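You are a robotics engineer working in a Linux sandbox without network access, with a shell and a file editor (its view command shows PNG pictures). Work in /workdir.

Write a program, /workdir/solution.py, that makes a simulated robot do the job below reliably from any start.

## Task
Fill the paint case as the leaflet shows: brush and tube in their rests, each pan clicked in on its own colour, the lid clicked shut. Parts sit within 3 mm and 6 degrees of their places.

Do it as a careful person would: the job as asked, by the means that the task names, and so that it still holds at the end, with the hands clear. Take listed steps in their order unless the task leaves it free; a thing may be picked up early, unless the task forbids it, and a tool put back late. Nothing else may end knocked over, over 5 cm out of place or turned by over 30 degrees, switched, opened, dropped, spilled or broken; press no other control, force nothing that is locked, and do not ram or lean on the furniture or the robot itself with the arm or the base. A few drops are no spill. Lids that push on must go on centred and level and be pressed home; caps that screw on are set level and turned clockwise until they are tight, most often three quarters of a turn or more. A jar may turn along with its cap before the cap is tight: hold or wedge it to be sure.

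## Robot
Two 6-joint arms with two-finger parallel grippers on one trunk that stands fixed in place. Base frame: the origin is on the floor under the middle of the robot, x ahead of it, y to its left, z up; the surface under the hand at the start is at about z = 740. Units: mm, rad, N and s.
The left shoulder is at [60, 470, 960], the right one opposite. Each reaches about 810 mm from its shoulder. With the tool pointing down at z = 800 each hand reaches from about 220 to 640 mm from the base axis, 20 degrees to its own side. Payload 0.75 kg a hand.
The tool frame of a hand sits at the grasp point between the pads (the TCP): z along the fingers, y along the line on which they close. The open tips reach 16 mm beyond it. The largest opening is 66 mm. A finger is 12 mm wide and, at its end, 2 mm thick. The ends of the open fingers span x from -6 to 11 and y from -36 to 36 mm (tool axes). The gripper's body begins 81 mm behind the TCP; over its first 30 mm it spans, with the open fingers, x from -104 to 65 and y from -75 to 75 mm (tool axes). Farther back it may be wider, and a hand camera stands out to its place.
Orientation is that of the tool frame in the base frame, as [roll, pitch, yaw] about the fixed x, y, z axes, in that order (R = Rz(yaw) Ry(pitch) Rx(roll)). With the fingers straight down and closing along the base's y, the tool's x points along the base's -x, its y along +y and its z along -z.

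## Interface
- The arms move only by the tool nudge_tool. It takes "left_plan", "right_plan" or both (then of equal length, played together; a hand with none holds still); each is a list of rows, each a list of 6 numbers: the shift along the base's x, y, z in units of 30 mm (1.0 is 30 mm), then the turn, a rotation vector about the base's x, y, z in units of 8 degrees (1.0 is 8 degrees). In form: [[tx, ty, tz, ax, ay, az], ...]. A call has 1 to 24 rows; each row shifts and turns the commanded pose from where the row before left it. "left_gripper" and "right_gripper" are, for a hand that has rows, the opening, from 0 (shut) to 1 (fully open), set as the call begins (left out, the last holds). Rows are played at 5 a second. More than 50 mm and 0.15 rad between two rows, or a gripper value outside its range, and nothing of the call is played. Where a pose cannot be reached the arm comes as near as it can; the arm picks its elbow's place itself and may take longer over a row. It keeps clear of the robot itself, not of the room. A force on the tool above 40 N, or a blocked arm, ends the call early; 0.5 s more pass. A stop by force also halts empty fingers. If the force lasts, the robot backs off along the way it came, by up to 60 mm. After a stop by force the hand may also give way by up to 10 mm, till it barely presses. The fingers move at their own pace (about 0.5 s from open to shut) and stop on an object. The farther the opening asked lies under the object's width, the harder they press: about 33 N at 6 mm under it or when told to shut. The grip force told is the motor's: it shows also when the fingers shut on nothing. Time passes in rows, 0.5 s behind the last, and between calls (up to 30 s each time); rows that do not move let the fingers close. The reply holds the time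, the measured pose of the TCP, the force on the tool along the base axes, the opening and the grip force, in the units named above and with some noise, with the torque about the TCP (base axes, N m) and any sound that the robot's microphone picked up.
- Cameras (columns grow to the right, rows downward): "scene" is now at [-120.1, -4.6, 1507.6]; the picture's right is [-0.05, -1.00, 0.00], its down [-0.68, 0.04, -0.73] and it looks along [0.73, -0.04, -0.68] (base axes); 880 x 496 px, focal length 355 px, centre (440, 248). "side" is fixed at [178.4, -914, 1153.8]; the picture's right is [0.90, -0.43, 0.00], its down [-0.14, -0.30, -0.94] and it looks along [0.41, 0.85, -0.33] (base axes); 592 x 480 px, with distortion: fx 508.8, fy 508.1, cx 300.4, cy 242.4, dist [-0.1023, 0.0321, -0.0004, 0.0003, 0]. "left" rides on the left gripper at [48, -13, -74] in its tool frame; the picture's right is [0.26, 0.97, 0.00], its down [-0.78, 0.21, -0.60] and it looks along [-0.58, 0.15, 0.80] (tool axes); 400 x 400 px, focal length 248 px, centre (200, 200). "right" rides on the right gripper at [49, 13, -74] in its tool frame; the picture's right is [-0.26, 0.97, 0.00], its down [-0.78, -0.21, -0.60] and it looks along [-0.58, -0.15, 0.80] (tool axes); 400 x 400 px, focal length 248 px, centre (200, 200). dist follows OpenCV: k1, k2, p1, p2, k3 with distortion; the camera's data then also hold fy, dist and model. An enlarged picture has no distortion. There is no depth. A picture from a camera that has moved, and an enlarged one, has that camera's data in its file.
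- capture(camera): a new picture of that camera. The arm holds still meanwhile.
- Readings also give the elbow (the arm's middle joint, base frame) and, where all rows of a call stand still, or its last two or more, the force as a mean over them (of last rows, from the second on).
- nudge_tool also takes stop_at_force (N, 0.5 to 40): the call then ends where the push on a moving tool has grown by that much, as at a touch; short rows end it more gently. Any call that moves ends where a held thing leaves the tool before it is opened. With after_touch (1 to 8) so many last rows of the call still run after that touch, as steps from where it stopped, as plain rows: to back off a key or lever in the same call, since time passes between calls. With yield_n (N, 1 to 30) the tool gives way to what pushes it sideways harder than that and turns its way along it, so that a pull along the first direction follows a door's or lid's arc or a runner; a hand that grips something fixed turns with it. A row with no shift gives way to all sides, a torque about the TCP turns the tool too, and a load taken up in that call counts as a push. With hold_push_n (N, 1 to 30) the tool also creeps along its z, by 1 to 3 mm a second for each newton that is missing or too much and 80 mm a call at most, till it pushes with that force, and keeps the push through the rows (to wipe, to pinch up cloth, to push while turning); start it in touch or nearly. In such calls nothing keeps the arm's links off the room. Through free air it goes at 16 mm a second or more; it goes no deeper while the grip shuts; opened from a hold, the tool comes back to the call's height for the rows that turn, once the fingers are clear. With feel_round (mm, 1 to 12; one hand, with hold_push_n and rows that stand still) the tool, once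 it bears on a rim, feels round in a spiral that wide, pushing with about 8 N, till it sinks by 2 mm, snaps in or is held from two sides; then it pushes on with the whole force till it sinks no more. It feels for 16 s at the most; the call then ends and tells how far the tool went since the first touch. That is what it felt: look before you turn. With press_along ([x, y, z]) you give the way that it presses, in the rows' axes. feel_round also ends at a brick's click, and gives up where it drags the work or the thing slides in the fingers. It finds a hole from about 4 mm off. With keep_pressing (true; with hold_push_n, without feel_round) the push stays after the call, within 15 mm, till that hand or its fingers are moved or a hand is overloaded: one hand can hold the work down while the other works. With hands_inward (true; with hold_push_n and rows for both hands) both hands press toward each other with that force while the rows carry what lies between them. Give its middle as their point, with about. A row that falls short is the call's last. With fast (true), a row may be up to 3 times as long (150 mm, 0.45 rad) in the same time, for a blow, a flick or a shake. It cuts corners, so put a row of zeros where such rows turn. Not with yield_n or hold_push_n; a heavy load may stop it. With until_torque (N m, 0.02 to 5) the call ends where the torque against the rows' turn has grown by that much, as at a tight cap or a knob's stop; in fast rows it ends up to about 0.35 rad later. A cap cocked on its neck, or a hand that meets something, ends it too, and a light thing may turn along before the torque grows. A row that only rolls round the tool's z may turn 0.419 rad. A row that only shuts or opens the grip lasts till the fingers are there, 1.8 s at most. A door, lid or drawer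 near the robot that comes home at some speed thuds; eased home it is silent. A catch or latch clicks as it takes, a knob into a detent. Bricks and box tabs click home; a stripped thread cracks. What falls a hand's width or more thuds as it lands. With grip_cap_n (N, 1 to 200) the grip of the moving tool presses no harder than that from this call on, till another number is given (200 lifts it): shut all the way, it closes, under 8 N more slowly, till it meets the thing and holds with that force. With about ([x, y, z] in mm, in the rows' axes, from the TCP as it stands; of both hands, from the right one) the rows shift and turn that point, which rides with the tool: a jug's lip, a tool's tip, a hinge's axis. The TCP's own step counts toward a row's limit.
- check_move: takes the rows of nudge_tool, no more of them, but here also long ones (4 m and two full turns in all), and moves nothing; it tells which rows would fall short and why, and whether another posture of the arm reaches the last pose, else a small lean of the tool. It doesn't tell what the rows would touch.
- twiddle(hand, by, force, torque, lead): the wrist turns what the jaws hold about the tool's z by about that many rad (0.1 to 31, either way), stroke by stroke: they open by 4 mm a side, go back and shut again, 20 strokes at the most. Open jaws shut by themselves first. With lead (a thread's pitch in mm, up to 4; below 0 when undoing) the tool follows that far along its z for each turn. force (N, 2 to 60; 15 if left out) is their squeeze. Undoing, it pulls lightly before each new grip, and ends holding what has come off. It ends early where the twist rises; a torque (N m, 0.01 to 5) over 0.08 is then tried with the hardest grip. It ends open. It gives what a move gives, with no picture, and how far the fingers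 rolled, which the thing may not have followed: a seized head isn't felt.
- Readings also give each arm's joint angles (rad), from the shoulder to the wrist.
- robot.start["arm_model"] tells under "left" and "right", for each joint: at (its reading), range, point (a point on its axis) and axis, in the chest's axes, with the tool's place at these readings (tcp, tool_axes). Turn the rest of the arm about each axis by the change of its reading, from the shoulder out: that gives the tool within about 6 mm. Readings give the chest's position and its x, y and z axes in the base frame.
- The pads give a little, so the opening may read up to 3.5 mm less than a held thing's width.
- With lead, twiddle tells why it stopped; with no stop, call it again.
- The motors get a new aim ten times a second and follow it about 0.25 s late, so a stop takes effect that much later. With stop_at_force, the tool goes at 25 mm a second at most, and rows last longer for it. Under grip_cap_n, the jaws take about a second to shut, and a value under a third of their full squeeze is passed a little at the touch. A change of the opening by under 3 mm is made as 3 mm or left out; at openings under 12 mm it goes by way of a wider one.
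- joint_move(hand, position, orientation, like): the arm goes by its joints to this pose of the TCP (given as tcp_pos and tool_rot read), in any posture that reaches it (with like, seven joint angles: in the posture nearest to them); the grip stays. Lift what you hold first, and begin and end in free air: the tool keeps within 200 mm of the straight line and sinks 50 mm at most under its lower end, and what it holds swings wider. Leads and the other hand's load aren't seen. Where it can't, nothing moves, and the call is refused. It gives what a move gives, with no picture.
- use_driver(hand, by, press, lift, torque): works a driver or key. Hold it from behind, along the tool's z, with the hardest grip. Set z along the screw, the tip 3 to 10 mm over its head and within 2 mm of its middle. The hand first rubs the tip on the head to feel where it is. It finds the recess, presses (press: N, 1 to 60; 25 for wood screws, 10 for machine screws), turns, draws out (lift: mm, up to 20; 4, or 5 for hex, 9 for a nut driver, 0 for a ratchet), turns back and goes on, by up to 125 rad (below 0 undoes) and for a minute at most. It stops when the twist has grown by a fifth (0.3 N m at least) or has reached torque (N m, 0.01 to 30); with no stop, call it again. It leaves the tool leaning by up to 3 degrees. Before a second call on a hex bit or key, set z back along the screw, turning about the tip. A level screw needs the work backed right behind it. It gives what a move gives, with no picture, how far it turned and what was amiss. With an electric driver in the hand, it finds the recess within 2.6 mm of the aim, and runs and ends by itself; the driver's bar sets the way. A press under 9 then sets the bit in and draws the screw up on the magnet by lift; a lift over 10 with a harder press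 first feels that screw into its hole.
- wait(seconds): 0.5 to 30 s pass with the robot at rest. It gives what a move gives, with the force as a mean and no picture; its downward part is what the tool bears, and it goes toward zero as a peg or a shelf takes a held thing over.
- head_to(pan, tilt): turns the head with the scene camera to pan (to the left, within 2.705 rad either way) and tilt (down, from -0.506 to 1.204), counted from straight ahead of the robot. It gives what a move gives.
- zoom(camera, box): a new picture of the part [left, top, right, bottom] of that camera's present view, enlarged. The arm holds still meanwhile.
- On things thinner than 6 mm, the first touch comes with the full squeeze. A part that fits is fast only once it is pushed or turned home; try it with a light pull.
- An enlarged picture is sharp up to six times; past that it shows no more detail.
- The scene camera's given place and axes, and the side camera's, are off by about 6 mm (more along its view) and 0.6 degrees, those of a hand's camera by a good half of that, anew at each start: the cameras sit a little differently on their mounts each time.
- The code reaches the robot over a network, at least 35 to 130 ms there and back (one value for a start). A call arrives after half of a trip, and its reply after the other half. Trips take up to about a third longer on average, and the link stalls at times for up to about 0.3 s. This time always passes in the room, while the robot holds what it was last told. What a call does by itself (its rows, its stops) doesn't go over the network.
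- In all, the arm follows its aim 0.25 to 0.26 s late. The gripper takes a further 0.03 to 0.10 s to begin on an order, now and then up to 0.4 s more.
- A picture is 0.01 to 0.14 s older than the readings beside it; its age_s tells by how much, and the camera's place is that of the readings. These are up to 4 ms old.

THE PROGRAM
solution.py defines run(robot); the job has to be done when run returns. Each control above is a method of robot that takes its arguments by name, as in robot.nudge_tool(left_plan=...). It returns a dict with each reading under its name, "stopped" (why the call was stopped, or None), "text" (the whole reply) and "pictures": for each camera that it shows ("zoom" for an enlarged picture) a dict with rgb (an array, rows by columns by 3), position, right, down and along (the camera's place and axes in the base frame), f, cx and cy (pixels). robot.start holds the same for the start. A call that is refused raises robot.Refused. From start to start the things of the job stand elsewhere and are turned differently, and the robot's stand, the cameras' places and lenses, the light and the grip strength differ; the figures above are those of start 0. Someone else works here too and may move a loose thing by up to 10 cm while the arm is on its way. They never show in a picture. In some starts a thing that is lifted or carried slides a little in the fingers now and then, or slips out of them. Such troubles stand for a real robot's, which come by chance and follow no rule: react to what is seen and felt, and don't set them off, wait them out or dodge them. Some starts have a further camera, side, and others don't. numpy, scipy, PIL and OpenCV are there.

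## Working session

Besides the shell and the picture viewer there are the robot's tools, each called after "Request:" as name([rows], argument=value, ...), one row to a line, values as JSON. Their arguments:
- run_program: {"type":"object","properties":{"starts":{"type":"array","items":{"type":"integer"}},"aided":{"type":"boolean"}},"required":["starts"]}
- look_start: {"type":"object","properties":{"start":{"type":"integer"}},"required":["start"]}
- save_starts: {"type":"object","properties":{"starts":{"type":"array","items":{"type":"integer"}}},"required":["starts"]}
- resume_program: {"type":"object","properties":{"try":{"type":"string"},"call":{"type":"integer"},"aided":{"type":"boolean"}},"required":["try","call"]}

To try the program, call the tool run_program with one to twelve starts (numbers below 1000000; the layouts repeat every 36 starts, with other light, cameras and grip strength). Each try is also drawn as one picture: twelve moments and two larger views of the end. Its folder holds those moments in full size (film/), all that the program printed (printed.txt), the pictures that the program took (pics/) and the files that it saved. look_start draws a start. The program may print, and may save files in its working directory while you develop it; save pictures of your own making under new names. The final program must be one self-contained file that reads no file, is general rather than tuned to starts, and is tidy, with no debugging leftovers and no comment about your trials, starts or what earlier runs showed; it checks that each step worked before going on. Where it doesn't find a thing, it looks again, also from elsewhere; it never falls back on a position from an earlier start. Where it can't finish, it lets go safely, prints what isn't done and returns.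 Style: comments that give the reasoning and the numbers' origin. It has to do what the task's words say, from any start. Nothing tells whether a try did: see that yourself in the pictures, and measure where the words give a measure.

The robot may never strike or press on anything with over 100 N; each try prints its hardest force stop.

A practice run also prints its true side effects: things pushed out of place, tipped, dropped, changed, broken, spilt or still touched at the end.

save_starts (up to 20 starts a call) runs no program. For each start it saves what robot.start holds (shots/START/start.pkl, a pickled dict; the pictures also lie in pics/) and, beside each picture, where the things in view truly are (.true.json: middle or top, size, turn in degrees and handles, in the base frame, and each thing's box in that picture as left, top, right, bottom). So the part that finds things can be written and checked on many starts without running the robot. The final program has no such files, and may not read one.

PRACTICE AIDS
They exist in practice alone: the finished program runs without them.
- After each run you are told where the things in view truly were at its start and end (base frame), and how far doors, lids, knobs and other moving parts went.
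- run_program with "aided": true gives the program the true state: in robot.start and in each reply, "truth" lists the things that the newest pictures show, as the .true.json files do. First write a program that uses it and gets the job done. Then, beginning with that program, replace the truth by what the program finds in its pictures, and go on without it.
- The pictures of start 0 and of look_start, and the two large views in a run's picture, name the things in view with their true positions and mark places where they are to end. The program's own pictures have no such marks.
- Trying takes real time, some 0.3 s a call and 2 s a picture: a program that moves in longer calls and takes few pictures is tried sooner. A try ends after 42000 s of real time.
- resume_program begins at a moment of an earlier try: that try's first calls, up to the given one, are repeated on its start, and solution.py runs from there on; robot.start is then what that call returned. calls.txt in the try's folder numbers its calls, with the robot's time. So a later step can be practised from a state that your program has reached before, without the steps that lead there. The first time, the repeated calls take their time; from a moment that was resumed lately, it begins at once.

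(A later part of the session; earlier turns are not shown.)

Request:
run_program(starts=[52,64,57,59,60,61,62,63,65,67], aided=true)

```text
start 52: the program ran to its end; ended at 938 s after 507 calls; force stops 0; side effects: none; picture: runs/027_start52/film.png
truly, at the start (base frame, mm): paint case middle [523.0, 4.0, 747.0], turned 10.0 degrees; short brush middle [650.0, 396.0, 754.0], turned -90.0 degrees; paint tube middle [632.0, 224.0, 751.0], turned -1.0 degrees; teal paint pan middle [450.0, 425.0, 751.0], turned 90.0 degrees; red paint pan middle [453.0, 333.0, 751.0], turned 20.0 degrees; black paint pan middle [464.0, 280.0, 751.0], turned 90.0 degrees; yellow paint pan middle [515.0, 425.0, 751.0], turned 90.0 degrees; purple paint pan middle [520.0, 317.0, 751.0], turned -93.0 degrees; white paint pan middle [518.0, 246.0, 751.0], turned 118.0 degrees; green paint pan middle [580.0, 425.0, 751.0], turned 90.0 degrees; pink paint pan middle [519.0, 368.0, 751.0], turned 65.0 degrees; blue paint pan middle [445.0, -166.0, 751.0], turned 90.0 degrees; brown paint pan middle [511.0, -166.0, 751.0], turned 90.0 degrees; orange paint pan middle [592.0, -183.0, 751.0], turned -100.0 degrees; grey paint pan middle [643.0, -165.0, 751.0], turned 90.0 degrees; case lid middle [545.0, -303.0, 762.0], turned 0.0 degrees
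truly, at the end (base frame, mm): paint case middle [339.0, 3.0, 747.0], turned 79.0 degrees; short brush middle [331.0, -35.0, 755.0], turned 79.0 degrees; paint tube middle [355.0, 86.0, 755.0], turned 79.0 degrees; teal paint pan middle [356.0, -97.0, 753.0], turned 18.0 degrees; red paint pan middle [300.0, -8.0, 753.0], turned -33.0 degrees; black paint pan middle [378.0, 15.0, 753.0], turned 55.0 degrees; yellow paint pan middle [285.0, -83.0, 753.0], turned 11.0 degrees; purple paint pan middle [315.0, 66.0, 753.0], turned -138.0 degrees; white paint pan middle [393.0, 89.0, 753.0], turned 92.0 degrees; green paint pan middle [363.0, -60.0, 753.0], turned 34.0 degrees; pink paint pan middle [307.0, 29.0, 753.0], turned 18.0 degrees; blue paint pan middle [322.0, 103.0, 753.0], turned 119.0 degrees; brown paint pan middle [371.0, -22.0, 753.0], turned 129.0 degrees; orange paint pan middle [293.0, -46.0, 753.0], turned -46.0 degrees; grey paint pan middle [385.0, 52.0, 753.0], turned 117.0 degrees; case lid middle [339.0, 3.0, 765.0], turned 79.0 degrees
VERDICT ok ['tube [1.2 0.1 0. ] 0', 'brush [0.2 0.6 0. ] 0']
506 The case is filled and shut.
calls 507 sim 938s real 1111s

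start 64: the program ran to its end; ended at 1009 s after 530 calls; force stops 0; side effects: none; picture: runs/027_start64/film.png
truly, at the start (base frame, mm): paint case middle [568.0, -40.0, 747.0], turned 25.0 degrees; short brush middle [700.0, 346.0, 754.0], turned -90.0 degrees; paint tube middle [700.0, 215.0, 754.0], turned -90.0 degrees; teal paint pan middle [500.0, 375.0, 751.0], turned 90.0 degrees; red paint pan middle [500.0, 300.0, 751.0], turned 90.0 degrees; black paint pan middle [531.0, 221.0, 751.0], turned -136.0 degrees; yellow paint pan middle [565.0, 375.0, 751.0], turned 90.0 degrees; purple paint pan middle [653.0, 207.0, 751.0], turned -143.0 degrees; white paint pan middle [598.0, 221.0, 751.0], turned 10.0 degrees; green paint pan middle [630.0, 375.0, 751.0], turned 90.0 degrees; pink paint pan middle [648.0, 263.0, 751.0], turned -1.0 degrees; blue paint pan middle [496.0, -228.0, 751.0], turned 90.0 degrees; brown paint pan middle [562.0, -228.0, 751.0], turned 90.0 degrees; orange paint pan middle [628.0, -228.0, 751.0], turned 90.0 degrees; grey paint pan middle [681.0, -263.0, 751.0], turned 145.0 degrees; case lid middle [595.0, -365.0, 762.0], turned 0.0 degrees
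truly, at the end (base frame, mm): paint case middle [335.0, 13.0, 747.0], turned 93.0 degrees; short brush middle [338.0, -26.0, 755.0], turned 93.0 degrees; paint tube middle [331.0, 97.0, 755.0], turned 94.0 degrees; teal paint pan middle [377.0, -79.0, 753.0], turned 49.0 degrees; red paint pan middle [301.0, -8.0, 753.0], turned 53.0 degrees; black paint pan middle [531.0, 221.0, 751.0], turned -136.0 degrees; yellow paint pan middle [305.0, -84.0, 753.0], turned 32.0 degrees; purple paint pan middle [296.0, 68.0, 753.0], turned 174.0 degrees; white paint pan middle [366.0, 110.0, 755.0], turned 0.0 degrees; green paint pan middle [375.0, -41.0, 753.0], turned 43.0 degrees; pink paint pan middle [298.0, 30.0, 753.0], turned -46.0 degrees; blue paint pan middle [294.0, 106.0, 753.0], turned 121.0 degrees; brown paint pan middle [373.0, -3.0, 753.0], turned 121.0 degrees; orange paint pan middle [303.0, -46.0, 753.0], turned 132.0 degrees; grey paint pan middle [368.0, 72.0, 753.0], turned -164.0 degrees; case lid middle [595.0, -365.0, 762.0], turned 0.0 degrees
VERDICT ['white [ 0.2 -0.   2. ]', 'black [ 178.5 -170.6   -2. ]', 'lid [-391.1 -239.9   -3. ]'] ['tube [ 0.8 -0.4  0. ] 1', 'brush [-0.1 -1.   0. ] 0']
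262 Setback: the pink is not where it was.
423 Setback: the fingers missed the white.
434 Setback: the fingers missed the white.
448 Setback: the fingers missed the white.
459 Setback: the fingers missed the white.
492 Setback: the fingers missed the white.
503 Setback: the fingers missed the white.
514 Setback: the fingers missed the white.
525 Setback: the fingers missed the white.
529 Not in place: white, black, lid.
calls 530 sim 1009s real 1122s

start 57: the program ran to its end; ended at 946 s after 537 calls; force stops 0; side effects: none; picture: runs/027_start57/film.png
truly, at the start (base frame, mm): paint case middle [511.0, -16.0, 747.0], turned -54.0 degrees; short brush middle [650.0, 346.0, 754.0], turned -90.0 degrees; paint tube middle [650.0, 215.0, 754.0], turned -90.0 degrees; teal paint pan middle [450.0, 375.0, 751.0], turned 90.0 degrees; red paint pan middle [449.0, 235.0, 751.0], turned 2.0 degrees; black paint pan middle [509.0, 280.0, 751.0], turned -118.0 degrees; yellow paint pan middle [515.0, 375.0, 751.0], turned 90.0 degrees; purple paint pan middle [596.0, 251.0, 751.0], turned 3.0 degrees; white paint pan middle [541.0, 223.0, 751.0], turned -132.0 degrees; green paint pan middle [580.0, 375.0, 751.0], turned 90.0 degrees; pink paint pan middle [580.0, 300.0, 751.0], turned 90.0 degrees; blue paint pan middle [446.0, -228.0, 751.0], turned 90.0 degrees; brown paint pan middle [516.0, -253.0, 751.0], turned -34.0 degrees; orange paint pan middle [578.0, -228.0, 751.0], turned 90.0 degrees; grey paint pan middle [644.0, -228.0, 751.0], turned 90.0 degrees; case lid middle [545.0, -365.0, 762.0], turned 0.0 degrees
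truly, at the end (base frame, mm): paint case middle [380.0, -8.0, 747.0], turned -143.0 degrees; short brush middle [410.0, 16.0, 755.0], turned -142.0 degrees; paint tube middle [314.0, -58.0, 755.0], turned -143.0 degrees; teal paint pan middle [433.0, 78.0, 753.0], turned 102.0 degrees; red paint pan middle [417.0, -25.0, 753.0], turned -19.0 degrees; black paint pan middle [343.0, 9.0, 753.0], turned -101.0 degrees; yellow paint pan middle [477.0, 21.0, 753.0], turned 48.0 degrees; purple paint pan middle [356.0, -71.0, 753.0], turned -72.0 degrees; white paint pan middle [282.0, -37.0, 753.0], turned 150.0 degrees; green paint pan middle [403.0, 55.0, 753.0], turned 84.0 degrees; pink paint pan middle [387.0, -48.0, 753.0], turned 5.0 degrees; blue paint pan middle [326.0, -94.0, 753.0], turned 124.0 degrees; brown paint pan middle [373.0, 32.0, 753.0], turned 2.0 degrees; orange paint pan middle [447.0, -2.0, 753.0], turned 109.0 degrees; grey paint pan middle [313.0, -14.0, 753.0], turned 118.0 degrees; case lid middle [380.0, -8.0, 765.0], turned 37.0 degrees
VERDICT ok ['tube [-0.5  0.2  0. ] 0', 'brush [ 0.6 -1.1  0. ] 1']
31 Setback: the fingers missed the case's plate.
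48 Setback: something is in the fingers' way.
65 Setback: something is in the fingers' way.
536 The case is filled and shut.
calls 537 sim 945s real 1078s

start 59: the program ran to its end; ended at 973 s after 545 calls; force stops 0; side effects: none; picture: runs/027_start59/film.png
truly, at the start (base frame, mm): paint case middle [552.0, -91.0, 747.0], turned 162.0 degrees; short brush middle [650.0, 296.0, 754.0], turned -90.0 degrees; paint tube middle [650.0, 165.0, 754.0], turned -90.0 degrees; teal paint pan middle [450.0, 325.0, 751.0], turned 90.0 degrees; red paint pan middle [450.0, 250.0, 751.0], turned 90.0 degrees; black paint pan middle [555.0, 243.0, 751.0], turned 156.0 degrees; yellow paint pan middle [515.0, 325.0, 751.0], turned 90.0 degrees; purple paint pan middle [598.0, 184.0, 751.0], turned 53.0 degrees; white paint pan middle [440.0, 193.0, 751.0], turned -44.0 degrees; green paint pan middle [580.0, 325.0, 751.0], turned 90.0 degrees; pink paint pan middle [610.0, 248.0, 751.0], turned 90.0 degrees; blue paint pan middle [448.0, -279.0, 751.0], turned 83.0 degrees; brown paint pan middle [513.0, -287.0, 751.0], turned 83.0 degrees; orange paint pan middle [557.0, -328.0, 751.0], turned -172.0 degrees; grey paint pan middle [637.0, -313.0, 751.0], turned 133.0 degrees; case lid middle [531.0, -427.0, 762.0], turned -7.0 degrees
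truly, at the end (base frame, mm): paint case middle [386.0, 22.0, 747.0], turned -178.0 degrees; short brush middle [427.0, 23.0, 755.0], turned -178.0 degrees; paint tube middle [302.0, 18.0, 755.0], turned -178.0 degrees; teal paint pan middle [480.0, 61.0, 753.0], turned 69.0 degrees; red paint pan middle [407.0, -14.0, 753.0], turned 65.0 degrees; black paint pan middle [366.0, 57.0, 753.0], turned 130.0 degrees; yellow paint pan middle [483.0, -11.0, 753.0], turned 61.0 degrees; purple paint pan middle [331.0, -16.0, 753.0], turned 35.0 degrees; white paint pan middle [290.0, 54.0, 753.0], turned -37.0 degrees; green paint pan middle [442.0, 59.0, 753.0], turned 55.0 degrees; pink paint pan middle [369.0, -15.0, 753.0], turned 73.0 degrees; blue paint pan middle [293.0, -18.0, 753.0], turned 150.0 degrees; brown paint pan middle [404.0, 58.0, 753.0], turned 118.0 degrees; orange paint pan middle [445.0, -12.0, 753.0], turned -141.0 degrees; grey paint pan middle [328.0, 56.0, 753.0], turned 176.0 degrees; case lid middle [386.0, 22.0, 765.0], turned 2.0 degrees
VERDICT ok ['tube [0.8 1.1 0. ] 0', 'brush [-2.   0.4  0. ] 0']
544 The case is filled and shut.
calls 545 sim 973s real 1152s

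start 60: the program ran to its end; ended at 959 s after 530 calls; force stops 0; side effects: none; picture: runs/027_start60/film.png
truly, at the start (base frame, mm): paint case middle [540.0, -2.0, 747.0], turned 84.0 degrees; short brush middle [625.0, 363.0, 754.0], turned -90.0 degrees; paint tube middle [625.0, 232.0, 754.0], turned -90.0 degrees; teal paint pan middle [425.0, 392.0, 751.0], turned 90.0 degrees; red paint pan middle [543.0, 255.0, 751.0], turned 22.0 degrees; black paint pan middle [432.0, 276.0, 751.0], turned 17.0 degrees; yellow paint pan middle [490.0, 392.0, 751.0], turned 90.0 degrees; purple paint pan middle [490.0, 317.0, 751.0], turned 90.0 degrees; white paint pan middle [490.0, 242.0, 751.0], turned 90.0 degrees; green paint pan middle [555.0, 392.0, 751.0], turned 90.0 degrees; pink paint pan middle [546.0, 341.0, 751.0], turned 126.0 degrees; blue paint pan middle [430.0, -232.0, 751.0], turned 91.0 degrees; brown paint pan middle [496.0, -231.0, 751.0], turned 91.0 degrees; orange paint pan middle [562.0, -230.0, 751.0], turned 91.0 degrees; grey paint pan middle [626.0, -242.0, 751.0], turned 37.0 degrees; case lid middle [531.0, -368.0, 762.0], turned 1.0 degrees
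truly, at the end (base frame, mm): paint case middle [336.0, 10.0, 747.0], turned 96.0 degrees; short brush middle [340.0, -27.0, 755.0], turned 97.0 degrees; paint tube middle [326.0, 95.0, 755.0], turned 96.0 degrees; teal paint pan middle [383.0, -81.0, 753.0], turned 76.0 degrees; red paint pan middle [302.0, -13.0, 753.0], turned -45.0 degrees; black paint pan middle [431.0, 275.0, 751.0], turned 18.0 degrees; yellow paint pan middle [311.0, -89.0, 753.0], turned 35.0 degrees; purple paint pan middle [294.0, 62.0, 753.0], turned 67.0 degrees; white paint pan middle [361.0, 108.0, 755.0], turned 74.0 degrees; green paint pan middle [378.0, -43.0, 753.0], turned 54.0 degrees; pink paint pan middle [298.0, 25.0, 753.0], turned 86.0 degrees; blue paint pan middle [290.0, 100.0, 753.0], turned 132.0 degrees; brown paint pan middle [374.0, -5.0, 753.0], turned 109.0 degrees; orange paint pan middle [307.0, -51.0, 753.0], turned 123.0 degrees; grey paint pan middle [365.0, 70.0, 753.0], turned 74.0 degrees; case lid middle [531.0, -367.0, 762.0], turned 1.0 degrees
VERDICT ['white [-0.2  0.9  2. ]', 'black [234.6 -86.2  -2. ]', 'lid [-395.3 -154.5   -3. ]'] ['tube [2.3 1.1 0. ] 0', 'brush [ 1.8 -0.1  0. ] 1']
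424 Setback: the fingers missed the white.
435 Setback: the fingers missed the white.
446 Setback: the fingers missed the white.
459 Setback: the fingers missed the white.
492 Setback: the fingers missed the white.
503 Setback: the fingers missed the white.
514 Setback: the fingers missed the white.
525 Setback: the fingers missed the white.
529 Not in place: white, black, lid.
calls 530 sim 959s real 1067s

start 61: the program ran to its end; ended at 927 s after 516 calls; force stops 0; side effects: none; picture: runs/027_start61/film.png
truly, at the start (base frame, mm): paint case middle [553.0, -58.0, 747.0], turned 27.0 degrees; short brush middle [630.0, 296.0, 754.0], turned -95.0 degrees; paint tube middle [618.0, 165.0, 754.0], turned -95.0 degrees; teal paint pan middle [433.0, 342.0, 751.0], turned 85.0 degrees; red paint pan middle [548.0, 200.0, 751.0], turned 93.0 degrees; black paint pan middle [420.0, 193.0, 751.0], turned 85.0 degrees; yellow paint pan middle [498.0, 337.0, 751.0], turned 85.0 degrees; purple paint pan middle [469.0, 281.0, 751.0], turned -167.0 degrees; white paint pan middle [519.0, 276.0, 751.0], turned 110.0 degrees; green paint pan middle [562.0, 331.0, 751.0], turned 85.0 degrees; pink paint pan middle [589.0, 279.0, 751.0], turned 12.0 degrees; blue paint pan middle [447.0, -257.0, 751.0], turned 91.0 degrees; brown paint pan middle [513.0, -275.0, 751.0], turned -155.0 degrees; orange paint pan middle [579.0, -254.0, 751.0], turned 91.0 degrees; grey paint pan middle [645.0, -253.0, 751.0], turned 91.0 degrees; case lid middle [549.0, -392.0, 762.0], turned 1.0 degrees
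truly, at the end (base frame, mm): paint case middle [377.0, -21.0, 747.0], turned 37.0 degrees; short brush middle [347.0, -44.0, 755.0], turned 37.0 degrees; paint tube middle [443.0, 29.0, 755.0], turned 37.0 degrees; teal paint pan middle [322.0, -107.0, 753.0], turned -28.0 degrees; red paint pan middle [340.0, -4.0, 753.0], turned 64.0 degrees; black paint pan middle [413.0, -39.0, 753.0], turned 31.0 degrees; yellow paint pan middle [279.0, -50.0, 753.0], turned 86.0 degrees; purple paint pan middle [400.0, 42.0, 753.0], turned -155.0 degrees; white paint pan middle [474.0, 7.0, 753.0], turned 43.0 degrees; green paint pan middle [353.0, -84.0, 753.0], turned 36.0 degrees; pink paint pan middle [370.0, 19.0, 753.0], turned 29.0 degrees; blue paint pan middle [431.0, 65.0, 753.0], turned 87.0 degrees; brown paint pan middle [383.0, -62.0, 753.0], turned -121.0 degrees; orange paint pan middle [309.0, -27.0, 753.0], turned 107.0 degrees; grey paint pan middle [444.0, -16.0, 753.0], turned 144.0 degrees; case lid middle [377.0, -21.0, 765.0], turned 37.0 degrees
VERDICT ok ['tube [-0.5  0.2  0. ] 0', 'brush [ 1.2 -0.3  0. ] 0']
25 Setback: the case is not where it was.
515 The case is filled and shut.
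calls 516 sim 927s real 1063s

start 62: the program ran to its end; ended at 876 s after 483 calls; force stops 0; side effects: none; picture: runs/027_start62/film.png
truly, at the start (base frame, mm): paint case middle [485.0, -61.0, 747.0], turned -1.0 degrees; short brush middle [650.0, 296.0, 754.0], turned -90.0 degrees; paint tube middle [577.0, 189.0, 751.0], turned 143.0 degrees; teal paint pan middle [450.0, 325.0, 751.0], turned 90.0 degrees; red paint pan middle [450.0, 250.0, 751.0], turned 90.0 degrees; black paint pan middle [448.0, 195.0, 751.0], turned -179.0 degrees; yellow paint pan middle [515.0, 325.0, 751.0], turned 90.0 degrees; purple paint pan middle [515.0, 250.0, 751.0], turned 90.0 degrees; white paint pan middle [515.0, 175.0, 751.0], turned 90.0 degrees; green paint pan middle [580.0, 325.0, 751.0], turned 90.0 degrees; pink paint pan middle [580.0, 250.0, 751.0], turned 90.0 degrees; blue paint pan middle [446.0, -278.0, 751.0], turned 90.0 degrees; brown paint pan middle [512.0, -278.0, 751.0], turned 90.0 degrees; orange paint pan middle [565.0, -275.0, 751.0], turned 21.0 degrees; grey paint pan middle [644.0, -278.0, 751.0], turned 90.0 degrees; case lid middle [545.0, -415.0, 762.0], turned 0.0 degrees
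truly, at the end (base frame, mm): paint case middle [322.0, 17.0, 747.0], turned -81.0 degrees; short brush middle [316.0, 56.0, 755.0], turned -81.0 degrees; paint tube middle [335.0, -65.0, 755.0], turned -81.0 degrees; teal paint pan middle [272.0, 105.0, 753.0], turned 15.0 degrees; red paint pan middle [355.0, 41.0, 753.0], turned 58.0 degrees; black paint pan middle [289.0, -7.0, 753.0], turned 175.0 degrees; yellow paint pan middle [343.0, 116.0, 753.0], turned 34.0 degrees; purple paint pan middle [366.0, -34.0, 753.0], turned 61.0 degrees; white paint pan middle [301.0, -82.0, 753.0], turned 62.0 degrees; green paint pan middle [278.0, 68.0, 753.0], turned 27.0 degrees; pink paint pan middle [360.0, 4.0, 753.0], turned 48.0 degrees; blue paint pan middle [372.0, -72.0, 753.0], turned 140.0 degrees; brown paint pan middle [284.0, 30.0, 753.0], turned 139.0 degrees; orange paint pan middle [349.0, 79.0, 753.0], turned 60.0 degrees; grey paint pan middle [295.0, -45.0, 753.0], turned 146.0 degrees; case lid middle [322.0, 17.0, 765.0], turned 99.0 degrees
VERDICT ok ['tube [-0.3  0.   0. ] 0', 'brush [-0.5  0.2  0. ] 0']
482 The case is filled and shut.
calls 483 sim 876s real 1022s

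start 63: the program ran to its end; ended at 910 s after 502 calls; force stops 0; side effects: none; picture: runs/027_start63/film.png
truly, at the start (base frame, mm): paint case middle [554.0, -56.0, 747.0], turned -21.0 degrees; short brush middle [650.0, 296.0, 754.0], turned -90.0 degrees; paint tube middle [527.0, 219.0, 751.0], turned 135.0 degrees; teal paint pan middle [450.0, 325.0, 751.0], turned 90.0 degrees; red paint pan middle [455.0, 267.0, 751.0], turned 8.0 degrees; black paint pan middle [450.0, 175.0, 751.0], turned 90.0 degrees; yellow paint pan middle [515.0, 325.0, 751.0], turned 90.0 degrees; purple paint pan middle [522.0, 150.0, 751.0], turned 25.0 degrees; white paint pan middle [598.0, 244.0, 751.0], turned -5.0 degrees; green paint pan middle [580.0, 325.0, 751.0], turned 90.0 degrees; pink paint pan middle [573.0, 149.0, 751.0], turned -112.0 degrees; blue paint pan middle [434.0, -270.0, 751.0], turned 86.0 degrees; brown paint pan middle [500.0, -275.0, 751.0], turned 86.0 degrees; orange paint pan middle [556.0, -290.0, 751.0], turned 136.0 degrees; grey paint pan middle [617.0, -273.0, 751.0], turned -41.0 degrees; case lid middle [523.0, -414.0, 762.0], turned -4.0 degrees
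truly, at the end (base frame, mm): paint case middle [341.0, 29.0, 747.0], turned -70.0 degrees; short brush middle [327.0, 67.0, 755.0], turned -70.0 degrees; paint tube middle [370.0, -49.0, 755.0], turned -70.0 degrees; teal paint pan middle [274.0, 106.0, 753.0], turned 12.0 degrees; red paint pan middle [368.0, 59.0, 753.0], turned -17.0 degrees; black paint pan middle [313.0, -1.0, 753.0], turned 25.0 degrees; yellow paint pan middle [342.0, 131.0, 753.0], turned 55.0 degrees; purple paint pan middle [394.0, -12.0, 753.0], turned 18.0 degrees; white paint pan middle [339.0, -72.0, 753.0], turned -41.0 degrees; green paint pan middle [287.0, 70.0, 753.0], turned 31.0 degrees; pink paint pan middle [381.0, 24.0, 753.0], turned -97.0 degrees; blue paint pan middle [407.0, -48.0, 753.0], turned 80.0 degrees; brown paint pan middle [300.0, 35.0, 753.0], turned 141.0 degrees; orange paint pan middle [355.0, 95.0, 753.0], turned -167.0 degrees; grey paint pan middle [326.0, -37.0, 753.0], turned -7.0 degrees; case lid middle [341.0, 29.0, 765.0], turned 110.0 degrees
VERDICT ok ['tube [-0.1  0.6  0. ] 0', 'brush [-1.5 -0.2  0. ] 0']
122 Setback: the red is not where it was.
501 The case is filled and shut.
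calls 502 sim 910s real 1041s

start 65: the program ran to its end; ended at 929 s after 511 calls; force stops 0; side effects: none; picture: runs/027_start65/film.png
truly, at the start (base frame, mm): paint case middle [510.0, 45.0, 747.0], turned 149.0 degrees; short brush middle [637.0, 397.0, 754.0], turned -87.0 degrees; paint tube middle [644.0, 266.0, 754.0], turned -87.0 degrees; teal paint pan middle [436.0, 416.0, 751.0], turned 93.0 degrees; red paint pan middle [507.0, 247.0, 751.0], turned 159.0 degrees; black paint pan middle [439.0, 345.0, 751.0], turned -137.0 degrees; yellow paint pan middle [501.0, 419.0, 751.0], turned 93.0 degrees; purple paint pan middle [431.0, 260.0, 751.0], turned 170.0 degrees; white paint pan middle [574.0, 265.0, 751.0], turned 110.0 degrees; green paint pan middle [565.0, 422.0, 751.0], turned 93.0 degrees; pink paint pan middle [571.0, 326.0, 751.0], turned -44.0 degrees; blue paint pan middle [447.0, -181.0, 751.0], turned 89.0 degrees; brown paint pan middle [520.0, -214.0, 751.0], turned 41.0 degrees; orange paint pan middle [580.0, -203.0, 751.0], turned 30.0 degrees; grey paint pan middle [657.0, -207.0, 751.0], turned 179.0 degrees; case lid middle [543.0, -321.0, 762.0], turned -1.0 degrees
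truly, at the end (base frame, mm): paint case middle [346.0, 19.0, 747.0], turned 93.0 degrees; short brush middle [348.0, -20.0, 755.0], turned 93.0 degrees; paint tube middle [341.0, 102.0, 755.0], turned 93.0 degrees; teal paint pan middle [388.0, -74.0, 753.0], turned 78.0 degrees; red paint pan middle [311.0, -3.0, 753.0], turned 130.0 degrees; black paint pan middle [381.0, 40.0, 753.0], turned -168.0 degrees; yellow paint pan middle [316.0, -78.0, 753.0], turned 39.0 degrees; purple paint pan middle [306.0, 73.0, 753.0], turned 150.0 degrees; white paint pan middle [376.0, 116.0, 753.0], turned 87.0 degrees; green paint pan middle [385.0, -36.0, 753.0], turned 59.0 degrees; pink paint pan middle [309.0, 35.0, 753.0], turned -87.0 degrees; blue paint pan middle [304.0, 111.0, 753.0], turned 115.0 degrees; brown paint pan middle [383.0, 2.0, 753.0], turned 49.0 degrees; orange paint pan middle [313.0, -41.0, 753.0], turned 76.0 degrees; grey paint pan middle [378.0, 78.0, 753.0], turned -150.0 degrees; case lid middle [346.0, 19.0, 765.0], turned 93.0 degrees
VERDICT ok ['tube [-0.2  0.6  0. ] 0', 'brush [-0.1  0.   0. ] 0']
34 Setback: something is in the fingers' way.
510 The case is filled and shut.
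calls 511 sim 928s real 1064s

start 67: the program ran to its end; ended at 859 s after 470 calls; force stops 0; side effects: none; picture: runs/027_start67/film.png
truly, at the start (base frame, mm): paint case middle [513.0, -59.0, 747.0], turned 0.0 degrees; short brush middle [650.0, 246.0, 754.0], turned -90.0 degrees; paint tube middle [432.0, 107.0, 751.0], turned 63.0 degrees; teal paint pan middle [450.0, 275.0, 751.0], turned 90.0 degrees; red paint pan middle [450.0, 200.0, 751.0], turned 90.0 degrees; black paint pan middle [601.0, 112.0, 751.0], turned -123.0 degrees; yellow paint pan middle [515.0, 275.0, 751.0], turned 90.0 degrees; purple paint pan middle [507.0, 189.0, 751.0], turned -97.0 degrees; white paint pan middle [515.0, 138.0, 751.0], turned 81.0 degrees; green paint pan middle [580.0, 275.0, 751.0], turned 90.0 degrees; pink paint pan middle [569.0, 177.0, 751.0], turned 171.0 degrees; blue paint pan middle [449.0, -289.0, 751.0], turned 78.0 degrees; brown paint pan middle [514.0, -302.0, 751.0], turned 78.0 degrees; orange paint pan middle [583.0, -303.0, 751.0], turned -168.0 degrees; grey paint pan middle [643.0, -329.0, 751.0], turned 78.0 degrees; case lid middle [524.0, -452.0, 762.0], turned -13.0 degrees
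truly, at the end (base frame, mm): paint case middle [311.0, -37.0, 747.0], turned 1.0 degrees; short brush middle [272.0, -38.0, 755.0], turned 1.0 degrees; paint tube middle [393.0, -35.0, 755.0], turned 1.0 degrees; teal paint pan middle [217.0, -75.0, 753.0], turned -42.0 degrees; red paint pan middle [291.0, -1.0, 753.0], turned 51.0 degrees; black paint pan middle [331.0, -72.0, 753.0], turned -126.0 degrees; yellow paint pan middle [215.0, -3.0, 753.0], turned -72.0 degrees; purple paint pan middle [367.0, 1.0, 753.0], turned -97.0 degrees; white paint pan middle [407.0, -70.0, 753.0], turned 74.0 degrees; green paint pan middle [255.0, -74.0, 753.0], turned -31.0 degrees; pink paint pan middle [329.0, 0.0, 753.0], turned 164.0 degrees; blue paint pan middle [405.0, 2.0, 753.0], turned 113.0 degrees; brown paint pan middle [293.0, -73.0, 753.0], turned 88.0 degrees; orange paint pan middle [253.0, -2.0, 753.0], turned -39.0 degrees; grey paint pan middle [369.0, -71.0, 753.0], turned 99.0 degrees; case lid middle [311.0, -37.0, 765.0], turned 1.0 degrees
VERDICT ok ['tube [-1.3  0.6  0. ] 0', 'brush [-0.  -0.3  0. ] 0']
33 Setback: the case is not where it was.
469 The case is filled and shut.
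calls 470 sim 858s real 1054s
```

```bash
cd /workdir/runs; for s in 64 60; do echo == $s; awk '/== put_in white/{f=1} f' 027_start$s/log.txt | head -62 | cut -c1-210; done
```

```text
== 64
394 == put_in white t 758.4
394  move left 1.7 41 None [371.  114.6 751.9]
399  locate white LYING share 0.95 n 76 moved [-0.3 -3.  -0.4] [ 0.1  0.1 -0.2] at [603.  225.7 750.6] 34.7 true ([598.0, 221.0, 751.0], 10.0, 0)
399  move left 1.7 41 None [371.  114.6 751.9]
403  settle left 0.8 [-0.2  0.7  0.4] F [-2.8  0.4 -1.8] lean 8 at [601.7 226.3 768. ]
406  settle left 0.9 [ 0.2  0.2 -0.9] F [ 5.9 -1.9 -1.5] lean 8 at [603.7 225.4 752.2]
407  grip left 0 -> 28.5 F [-3.7  0.9 -0.2]
409  locate white HELD share 0.28 n 20 moved [-0.5  0.9  0.1] [-0.   0.1  0. ] at [371.8 114.5 779.8] -36.1 true ([365.0, 110.0, 780.0], 0.0, 0)
409  locate white SLID share 0.68 n 42 moved [-1.6  0.   0.2] [-0.1  0.  -0. ] at [370.5 114.5 779.9] -36.1 true ([365.0, 110.0, 780.0], 0.0, 0)
409  locate case KNOWN share 0.73 n 30 moved [-0.8 -0.5  0.3] [-0.1  0.1  0.4] at [341.8  16.7 745.1] 94.1 true ([336.0, 13.0, 747.0], 93.0, 0)
410  settle left 0.8 [-0.3  0.6 -0.3] F [-0.7  0.6 -0.3] lean 8 at [371.8 113.3 761.6]
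412   press 3 [0.7 0.4 2.3] [-0.6  0.9  5.6] 28.5
413   press 7 [0.8 0.5 2.2] [-2.5  0.4 10.7] 28.5
414  lower white True [0.6 0.7 2.4] [-0.4  0.7 -1.9]
415  grip left 37 -> 37.5 F [-0.1 -0.6 -0.3]
417  locate white KNOWN share 0.87 n 75 moved [1.7 2.3 5. ] [-0.1  0.1 -0.2] at [368.4 115.5 758.7] 94.0 true ([366.0, 110.0, 755.0], 0.0, 0)
417  locate case KNOWN share 0.71 n 60 moved [-0.1 -0.2 -0.1] [-0.1  0.1  0.2] at [341.9  16.6 745. ] 94.3 true ([335.0, 13.0, 747.0], 93.0, 0)
417  inspect white 0.90 miss [1.6 2.2 6.7] true (array([ 0.2, -0. ,  2. ]), 0)
417 == put_in white t 798.6
417  move left 1.1 41 None [370.7 114.1 752. ]
419  locate white LYING share 0.93 n 78 moved [0.5 0.1 2.5] [ 0.  -0.   0.3] at [368.3 116.1 761.2] 94.3 true ([366.0, 110.0, 755.0], 0.0, 0)
419  locate case KNOWN share 0.73 n 102 moved [0.6 0.5 1. ] [-0.1  0.  -0.2] at [341.4  17.2 746. ] 94.1 true ([335.0, 13.0, 747.0], 93.0, 0)
419  move left 1.1 41 None [370.5 114.5 753.1]
420  settle left 1.1 [0.8 0.7 0.2] F [-2.   2.1 -0.2] lean 0 at [368.3 116.  777.7]
422  settle left 0.9 [ 0.9  0.2 -0. ] F [ 0.7 -0.6 -0.6] lean 0 at [368.3 116.1 761.7]
423  grip left 0 -> 0.0 F [ 0.6 -1.5 -1.5]
423 ## 423 Setback: the fingers missed the white.
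424  grip left 7.0 -> 6.0 F [-1.   1.6 -0.3]
429 == survey {'tray': [600, -310], 'white': [369, 116], 'black': [534, 222], 'lid': [600, -356], 'case': [342, 18]}
429    off {'white': 7, 'black': 3, 'lid': 10, 'case': 8}
429  slide None
429 == put_in white t 818.4
429  move left 1.0 41 None [371.7 114.7 752.9]
431  locate white LYING share 0.94 n 78 moved [0.3 1.4 1.4] [ 0.  -0.   0.4] at [368.1 116.4 762.4] 94.4 true ([366.0, 110.0, 755.0], 0.0, 0)
431  locate case KNOWN share 0.78 n 112 moved [-0.2  0.6  0.2] [-0.1 -0.1  0.2] at [341.4  17.3 746.1] 94.0 true ([335.0, 13.0, 747.0], 93.0, 0)
431  move left 1.1 41 None [370.7 114.6 753.3]
432  settle left 0.9 [ 0.2 -0.4 -0.8] F [-0.3  0.3  0.2] lean 0 at [368.1 116.4 778.9]
433  settle left 1.2 [ 0.  -0.6  1. ] F [-0.7  1.1  0.2] lean 0 at [368.1 116.4 762.9]
434  grip left 0 -> 0.0 F [-0.7  0.7 -0.7]
434 ## 434 Setback: the fingers missed the white.
435  grip left 7.0 -> 6.0 F [-1.7  0.  -0.4]
440 == survey {'tray': [600, -310], 'white': [369, 116], 'black': [534, 222], 'lid': [600, -356], 'case': [342, 18]}
440    off {'white': 7, 'black': 3, 'lid': 10, 'case': 8}
440  slide None
440 == put_in white t 839.1
440  move left 1.0 41 None [371.7 114.7 752.9]
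442  locate white LYING share 0.88 n 72 moved [-0.2  0.9  0.2] [0.  0.  0.3] at [368.2 116.2 762.2] 94.4 true ([366.0, 110.0, 755.0], 0.0, 0)
442  locate case KNOWN share 0.78 n 105 moved [-0.4  0.5  0. ] [-0.1 -0.   0.2] at [341.5  17.1 746. ] 94.0 true ([335.0, 13.0, 747.0], 93.0, 0)
442  move left 1.1 41 None [370.7 114.3 753. ]
445  settle left 1.3 [ 0.8 -1.   0.5] F [ 0.6 -0.5 -1. ] lean 0 at [368.3 116.2 778.7]
447  settle left 0.7 [ 0.3 -0.4  0.5] F [ 0.1  0.3 -1.2] lean 0 at [368.2 116.2 762.7]
448  grip left 0 -> 0.0 F [-1.5  1.1 -1.3]
448 ## 448 Setback: the fingers missed the white.
449  grip left 7.0 -> 6.0 F [-0.5  0.6 -0.4]
454 == survey {'tray': [600, -310], 'white': [369, 117], 'black': [534, 222], 'lid': [600, -356], 'case': [342, 18]}
454    off {'white': 7, 'black': 3, 'lid': 10, 'case': 8}
454  slide None
454 == put_in white t 863.3
454  move left 1.0 41 None [371.7 114.7 752.9]
456  locate white LYING share 0.90 n 75 moved [-0.1  1.3  0.6] [ 0.  -0.   0.4] at [367.9 116.4 762.7] 94.6 true ([366.0, 110.0, 755.0], 0.0, 0)
456  locate case KNOWN share 0.72 n 105 moved [-0.5  0.8 -0.1] [-0.1 -0.1  0.2] at [341.3  17.  745.9] 93.9 true ([335.0, 13.0, 747.0], 93.0, 0)
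456  move left 1.1 41 None [370.7 114.3 753. ]
== 60
397 == put_in white t 720.9
397  move left 1.4 41 None [372.6 114.7 752.3]
401  locate white LYING share 0.88 n 75 moved [ 2.7  0.8 -0.2] [-0.   0.1 -0.1] at [493.7 245.4 750.9] -39.2 true ([489.0, 242.0, 751.0], 90.0, 0)
401  move left 1.4 41 None [372.6 114.7 752.3]
402  settle left 1.4 [ 0.7 -1.2 -0. ] F [ 1.3 -1.2  0.5] lean 0 at [493.7 245.4 767.6]
405  settle left 1.1 [ 0.5 -0.2 -1. ] F [ 3.1 -1.8 -0.2] lean 0 at [493.7 245.4 751.6]
406  grip left 0 -> 28.3 F [-0.8 -0.2 -0.1]
408  locate white HELD share 0.42 n 28 moved [-3.4 -1.4 -0.4] [ 0.  0. -0.] at [369.3 117.1 779.9] -44.2 true ([366.0, 114.0, 781.0], 75.0, 1)
408  locate white SLID share 0.49 n 31 moved [-1.9 -0.2 -2.9] [0. 0. 0.] at [371.2 116.9 777.5] -44.2 true ([366.0, 114.0, 781.0], 75.0, 1)
408  locate case KNOWN share 0.92 n 49 moved [ 1.7 -0.2  2.2] [ 0.  -0.   0.1] at [346.2  18.3 747.9] 95.8 true ([340.0, 15.0, 747.0], 95.0, 0)
412  settle left 0.8 [ 0.2  0.3 -0.7] F [ 0.5  0.2 -1.1] lean 0 at [376.2 114.8 763.5]
414   press 3 [0.3 0.1 3.1] [ 0.2  0.9 10.6] 28.3
415   press 7 [0.3 0.1 3.1] [-2.5  1.4 14.2] 28.3
416  lower white True [0.2 0.  3.1] [ 1.5 -0.1 -0.1]
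417  grip left 37 -> 37.3 F [ 0.4 -0.5  0.4]
419  locate white KNOWN share 0.87 n 78 moved [-0.1  1.2  3.4] [-0.1  0.  -0.5] at [371.3 116.2 759.4] 95.3 true ([367.0, 113.0, 755.0], 82.0, 0)
419  locate case KNOWN share 0.68 n 56 moved [-1.3 -0.1 -1.3] [-0.   0.  -0.6] at [346.5  17.  746.6] 95.2 true ([340.0, 15.0, 747.0], 95.0, 0)
419  inspect white 0.95 miss [1.6 2.4 6.2] true (array([0.3, 0.6, 2. ]), 0)
419 == put_in white t 757.8
419  move left 1.4 41 None [373.8 114.9 753.2]
421  locate white LYING share 0.89 n 77 moved [0.5 0.9 1.9] [0.  0.  0.8] at [370.4 116.6 761.4] 96.1 true ([367.0, 113.0, 755.0], 82.0, 0)
421  locate case KNOWN share 0.75 n 106 moved [ 0.4 -0.1  0.2] [-0.2 -0.   0.7] at [346.5  17.3 746.7] 95.9 true ([340.0, 15.0, 747.0], 95.0, 0)
421  move left 1.2 41 None [372.6 115.5 753.5]
422  settle left 1.1 [-0.5 -0.3 -0.9] F [ 0.3 -0.1 -1.5] lean 0 at [370.4 116.6 777.9]
423  settle left 0.8 [-0.6  0.1 -0.5] F [-1.2  1.7 -0.6] lean 0 at [370.4 116.6 761.9]
424  grip left 0 -> 0.0 F [-1.   0.1 -0.6]
424 ## 424 Setback: the fingers missed the white.
425  grip left 7.0 -> 6.0 F [-0.1  1.6 -0.7]
430 == survey {'tray': [539, -318], 'white': [370, 115], 'black': [435, 273], 'lid': [539, -364], 'case': [346, 16]}
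430    off {'white': 5, 'black': 5, 'lid': 9, 'case': 7}
430  slide None
430 == put_in white t 774.9
430  move left 1.0 41 None [372.5 114.2 753. ]
432  locate white LYING share 0.92 n 80 moved [0.8 1.7 0.9] [ 0.  -0.   0.5] at [368.5 115.8 761.7] 96.5 true ([366.0, 112.0, 755.0], 79.0, 0)
432  locate case KNOWN share 0.72 n 99 moved [0.3 0.7 0.5] [-0.1  0.   0.4] at [345.4  16.3 746.5] 96.1 true ([339.0, 14.0, 747.0], 95.0, 0)
432  move left 1.1 41 None [371.1 114.6 753.5]
433  settle left 1.0 [ 0.5 -0.8 -0. ] F [ 0.4  0.3 -0.5] lean 0 at [368.6 115.9 778.2]
434  settle left 0.7 [-0.4  0.2 -0.5] F [ 0.3  1.  -1.2] lean 0 at [368.5 115.8 762.2]
435  grip left 0 -> 0.0 F [ 0.7 -0.2 -0.5]
435 ## 435 Setback: the fingers missed the white.
436  grip left 7.0 -> 6.0 F [-0.3  0.6 -1.1]
441 == survey {'tray': [539, -318], 'white': [370, 115], 'black': [435, 273], 'lid': [539, -364], 'case': [346, 16]}
441    off {'white': 5, 'black': 5, 'lid': 9, 'case': 7}
441  slide None
441 == put_in white t 794.7
441  move left 1.0 41 None [372.5 114.1 753. ]
443  locate white LYING share 0.80 n 69 moved [0.3 1.1 0.4] [ 0.  -0.   0.2] at [368.8 115.6 761.5] 96.3 true ([366.0, 112.0, 755.0], 79.0, 0)
443  locate case KNOWN share 0.69 n 91 moved [0.3 0.8 0.4] [-0.1  0.   0.3] at [345.4  16.1 746.4] 96.1 true ([339.0, 14.0, 747.0], 95.0, 0)
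443  move left 1.0 41 None [371.1 114.4 753.4]
444  settle left 0.5 [-0.  -0.5 -0.2] F [-0.5  0.  -0.8] lean 0 at [368.9 115.6 778. ]
445  settle left 1.2 [ 0.3  0.1 -1.2] F [-2.7  2.7 -0.6] lean 0 at [368.8 115.6 762. ]
446  grip left 0 -> 0.0 F [-1.6  0.8  0.4]
446 ## 446 Setback: the fingers missed the white.
447  grip left 7.0 -> 6.0 F [-3.4  2.5  1. ]
452 == survey {'tray': [539, -318], 'white': [365, 111], 'black': [436, 273], 'lid': [539, -364], 'case': [343, 12]}
452    off {'white': 6, 'black': 5, 'lid': 9, 'case': 7}
452  slide None
452 == put_in white t 814.9
452  move left 1.0 41 None [367.8 110.1 753. ]
454  locate white LYING share 0.87 n 76 moved [0.9 1.6 0.6] [ 0.  -0.   0.6] at [363.8 111.9 761.7] 97.6 true ([361.0, 108.0, 755.0], 74.0, 0)
454  locate case KNOWN share 0.70 n 93 moved [0.3 1.  0.4] [-0.1  0.   0.3] at [342.2  11.7 746.3] 97.0 true ([336.0, 10.0, 747.0], 96.0, 0)
454  move left 1.1 41 None [366.3 110.4 753.4]
```

```bash
cd /workdir/runs; python - <<'E'
import cv2,glob,numpy as np
fs=[glob.glob(f'027_start{s}/ov/{n}_white_*.jpg')[0] for s,n in ((64,417),(64,419),(60,419),(60,421))]
print(fs)
ims=[cv2.imread(f) for f in fs]; raw=[cv2.resize(cv2.imread(f.rsplit('_',1)[0]+'.png'),None,fx=2,fy=2) for f in fs]
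c=lambda im:cv2.resize(im[200:600,200:600],None,fx=1,fy=1)
cv2.imwrite('/workdir/pics/a.png',np.vstack([np.hstack([c(i) for i in ims]),np.hstack([c(i) for i in raw])]))
E
```

```text
['027_start64/ov/417_white_KNOWN.jpg', '027_start64/ov/419_white_LYING.jpg', '027_start60/ov/419_white_KNOWN.jpg', '027_start60/ov/421_white_LYING.jpg']
```

View /workdir/pics/a.png

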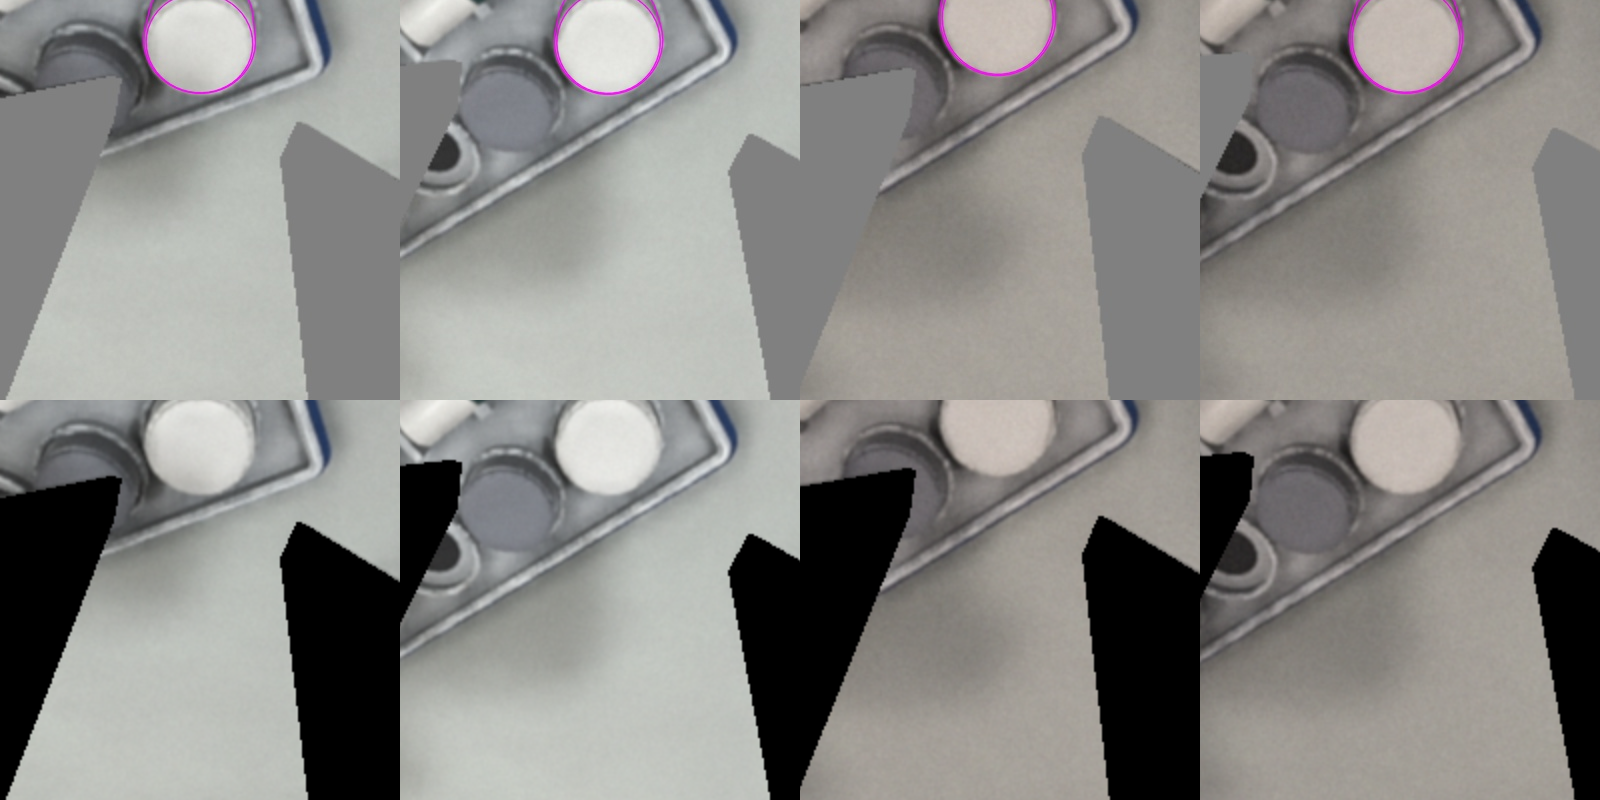

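```bash
cd /workdir/runs; cat > ../dev/t49.py <<'E'
import re,glob,sys,numpy as np,collections
D=collections.defaultdict(list)
for f in glob.glob('/workdir/runs/'+sys.argv[1]+'/log.txt'):
    for l in open(f):
        m=re.match(r'\d+\s+locate (\w+) (\w+) share ([\d.]+) n (\d+) moved \[(.*?)\] \[.*?\] at \[(.*?)\] \S+ true \(\[(.*?)\]',l)
        if m:
            at=np.array(m[6].split(),float); tr=np.array(m[7].split(','),float); mv=np.array(m[5].split(),float)
            if float(m[3])>.4: D[m[2],m[1]].append(at[2]-tr[2]+(1 if m[1]=='case' else 18 if m[1]=='lid' else 0))
for k in sorted(D):
    v=np.array(D[k]); print(*k,len(v),f'{v.mean():.1f}±{v.std():.1f} [{v.min():.1f},{v.max():.1f}]',end=' | ')
E
python ../dev/t49.py '02[567]_*'
```

```text
ENDWISE brush 27 1.0±1.3 [-1.8,4.5] | ENDWISE lid 26 0.7±1.4 [-2.2,3.7] | ENDWISE tube 69 -1.0±1.3 [-2.7,2.8] | FALLEN grey 1 -3.2±0.0 [-3.2,-3.2] | FALLEN lid 5 -5.6±3.2 [-9.9,-1.0] | FALLEN tube 1 2.0±0.0 [2.0,2.0] | HELD black 27 0.1±0.7 [-1.1,2.4] | HELD blue 27 -0.5±1.0 [-2.8,1.2] | HELD brown 27 -0.2±0.8 [-2.1,1.2] | HELD green 29 0.0±0.8 [-2.1,1.5] | HELD grey 35 -0.5±1.5 [-4.1,3.4] | HELD orange 28 -0.6±1.1 [-3.3,1.8] | HELD pink 32 -0.3±0.7 [-1.8,1.2] | HELD purple 29 -0.4±0.9 [-1.8,1.7] | HELD red 29 -0.0±0.8 [-1.5,2.0] | HELD teal 35 0.1±1.1 [-2.6,1.7] | HELD white 29 -0.3±0.9 [-2.1,2.2] | HELD yellow 30 -0.3±1.1 [-3.7,1.8] | KNOWN black 25 1.1±1.5 [-1.1,3.9] | KNOWN blue 25 -1.4±1.1 [-3.7,1.1] | KNOWN brown 25 -0.6±0.9 [-2.6,1.7] | KNOWN brush 64 1.0±0.8 [-1.4,2.5] | KNOWN case 1058 0.2±0.8 [-3.6,3.1] | KNOWN green 27 -0.6±0.7 [-2.4,0.7] | KNOWN grey 30 0.5±1.3 [-2.4,4.0] | KNOWN lid 25 0.1±1.0 [-1.8,2.3] | KNOWN orange 26 -1.3±0.7 [-3.6,-0.4] | KNOWN pink 29 -1.1±0.6 [-2.4,0.2] | KNOWN purple 25 -1.3±0.7 [-2.2,0.3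] | KNOWN red 25 -0.7±0.7 [-2.1,0.8] | KNOWN teal 26 -0.7±1.0 [-3.1,0.9] | KNOWN tube 63 -0.0±0.8 [-1.5,2.6] | KNOWN white 26 0.8±1.5 [-1.4,4.4] | KNOWN yellow 26 -0.8±0.8 [-2.7,0.8] | LYING black 25 0.4±1.1 [-1.7,2.0] | LYING blue 27 0.3±0.6 [-0.8,1.6] | LYING brown 27 0.6±0.8 [-1.0,3.1] | LYING brush 35 1.3±1.0 [-0.9,4.4] | LYING green 27 0.5±1.6 [-1.9,4.3] | LYING grey 32 0.4±1.5 [-2.2,3.6] | LYING lid 26 1.6±1.3 [-0.8,4.5] | LYING orange 27 0.4±1.1 [-1.1,3.7] | LYING pink 29 -0.5±1.1 [-2.4,1.7] | LYING purple 28 0.4±1.3 [-1.6,3.2] | LYING red 27 0.4±0.8 [-1.0,1.9] | LYING teal 28 0.0±1.3 [-2.1,3.1] | LYING tube 79 -0.8±1.1 [-2.7,1.5] | LYING white 45 2.2±3.3 [-2.6,7.7] | LYING yellow 27 -0.2±1.1 [-2.2,2.0] | SLID grey 3 1.9±2.7 [-0.3,5.7] | SLID teal 1 -2.6±0.0 [-2.6,-2.6] | SLID white 3 -4.2±3.7 [-9.0,-0.1] | SLID yellow 1 -12.5±0.0 [-12.5,-12.5] | 
```

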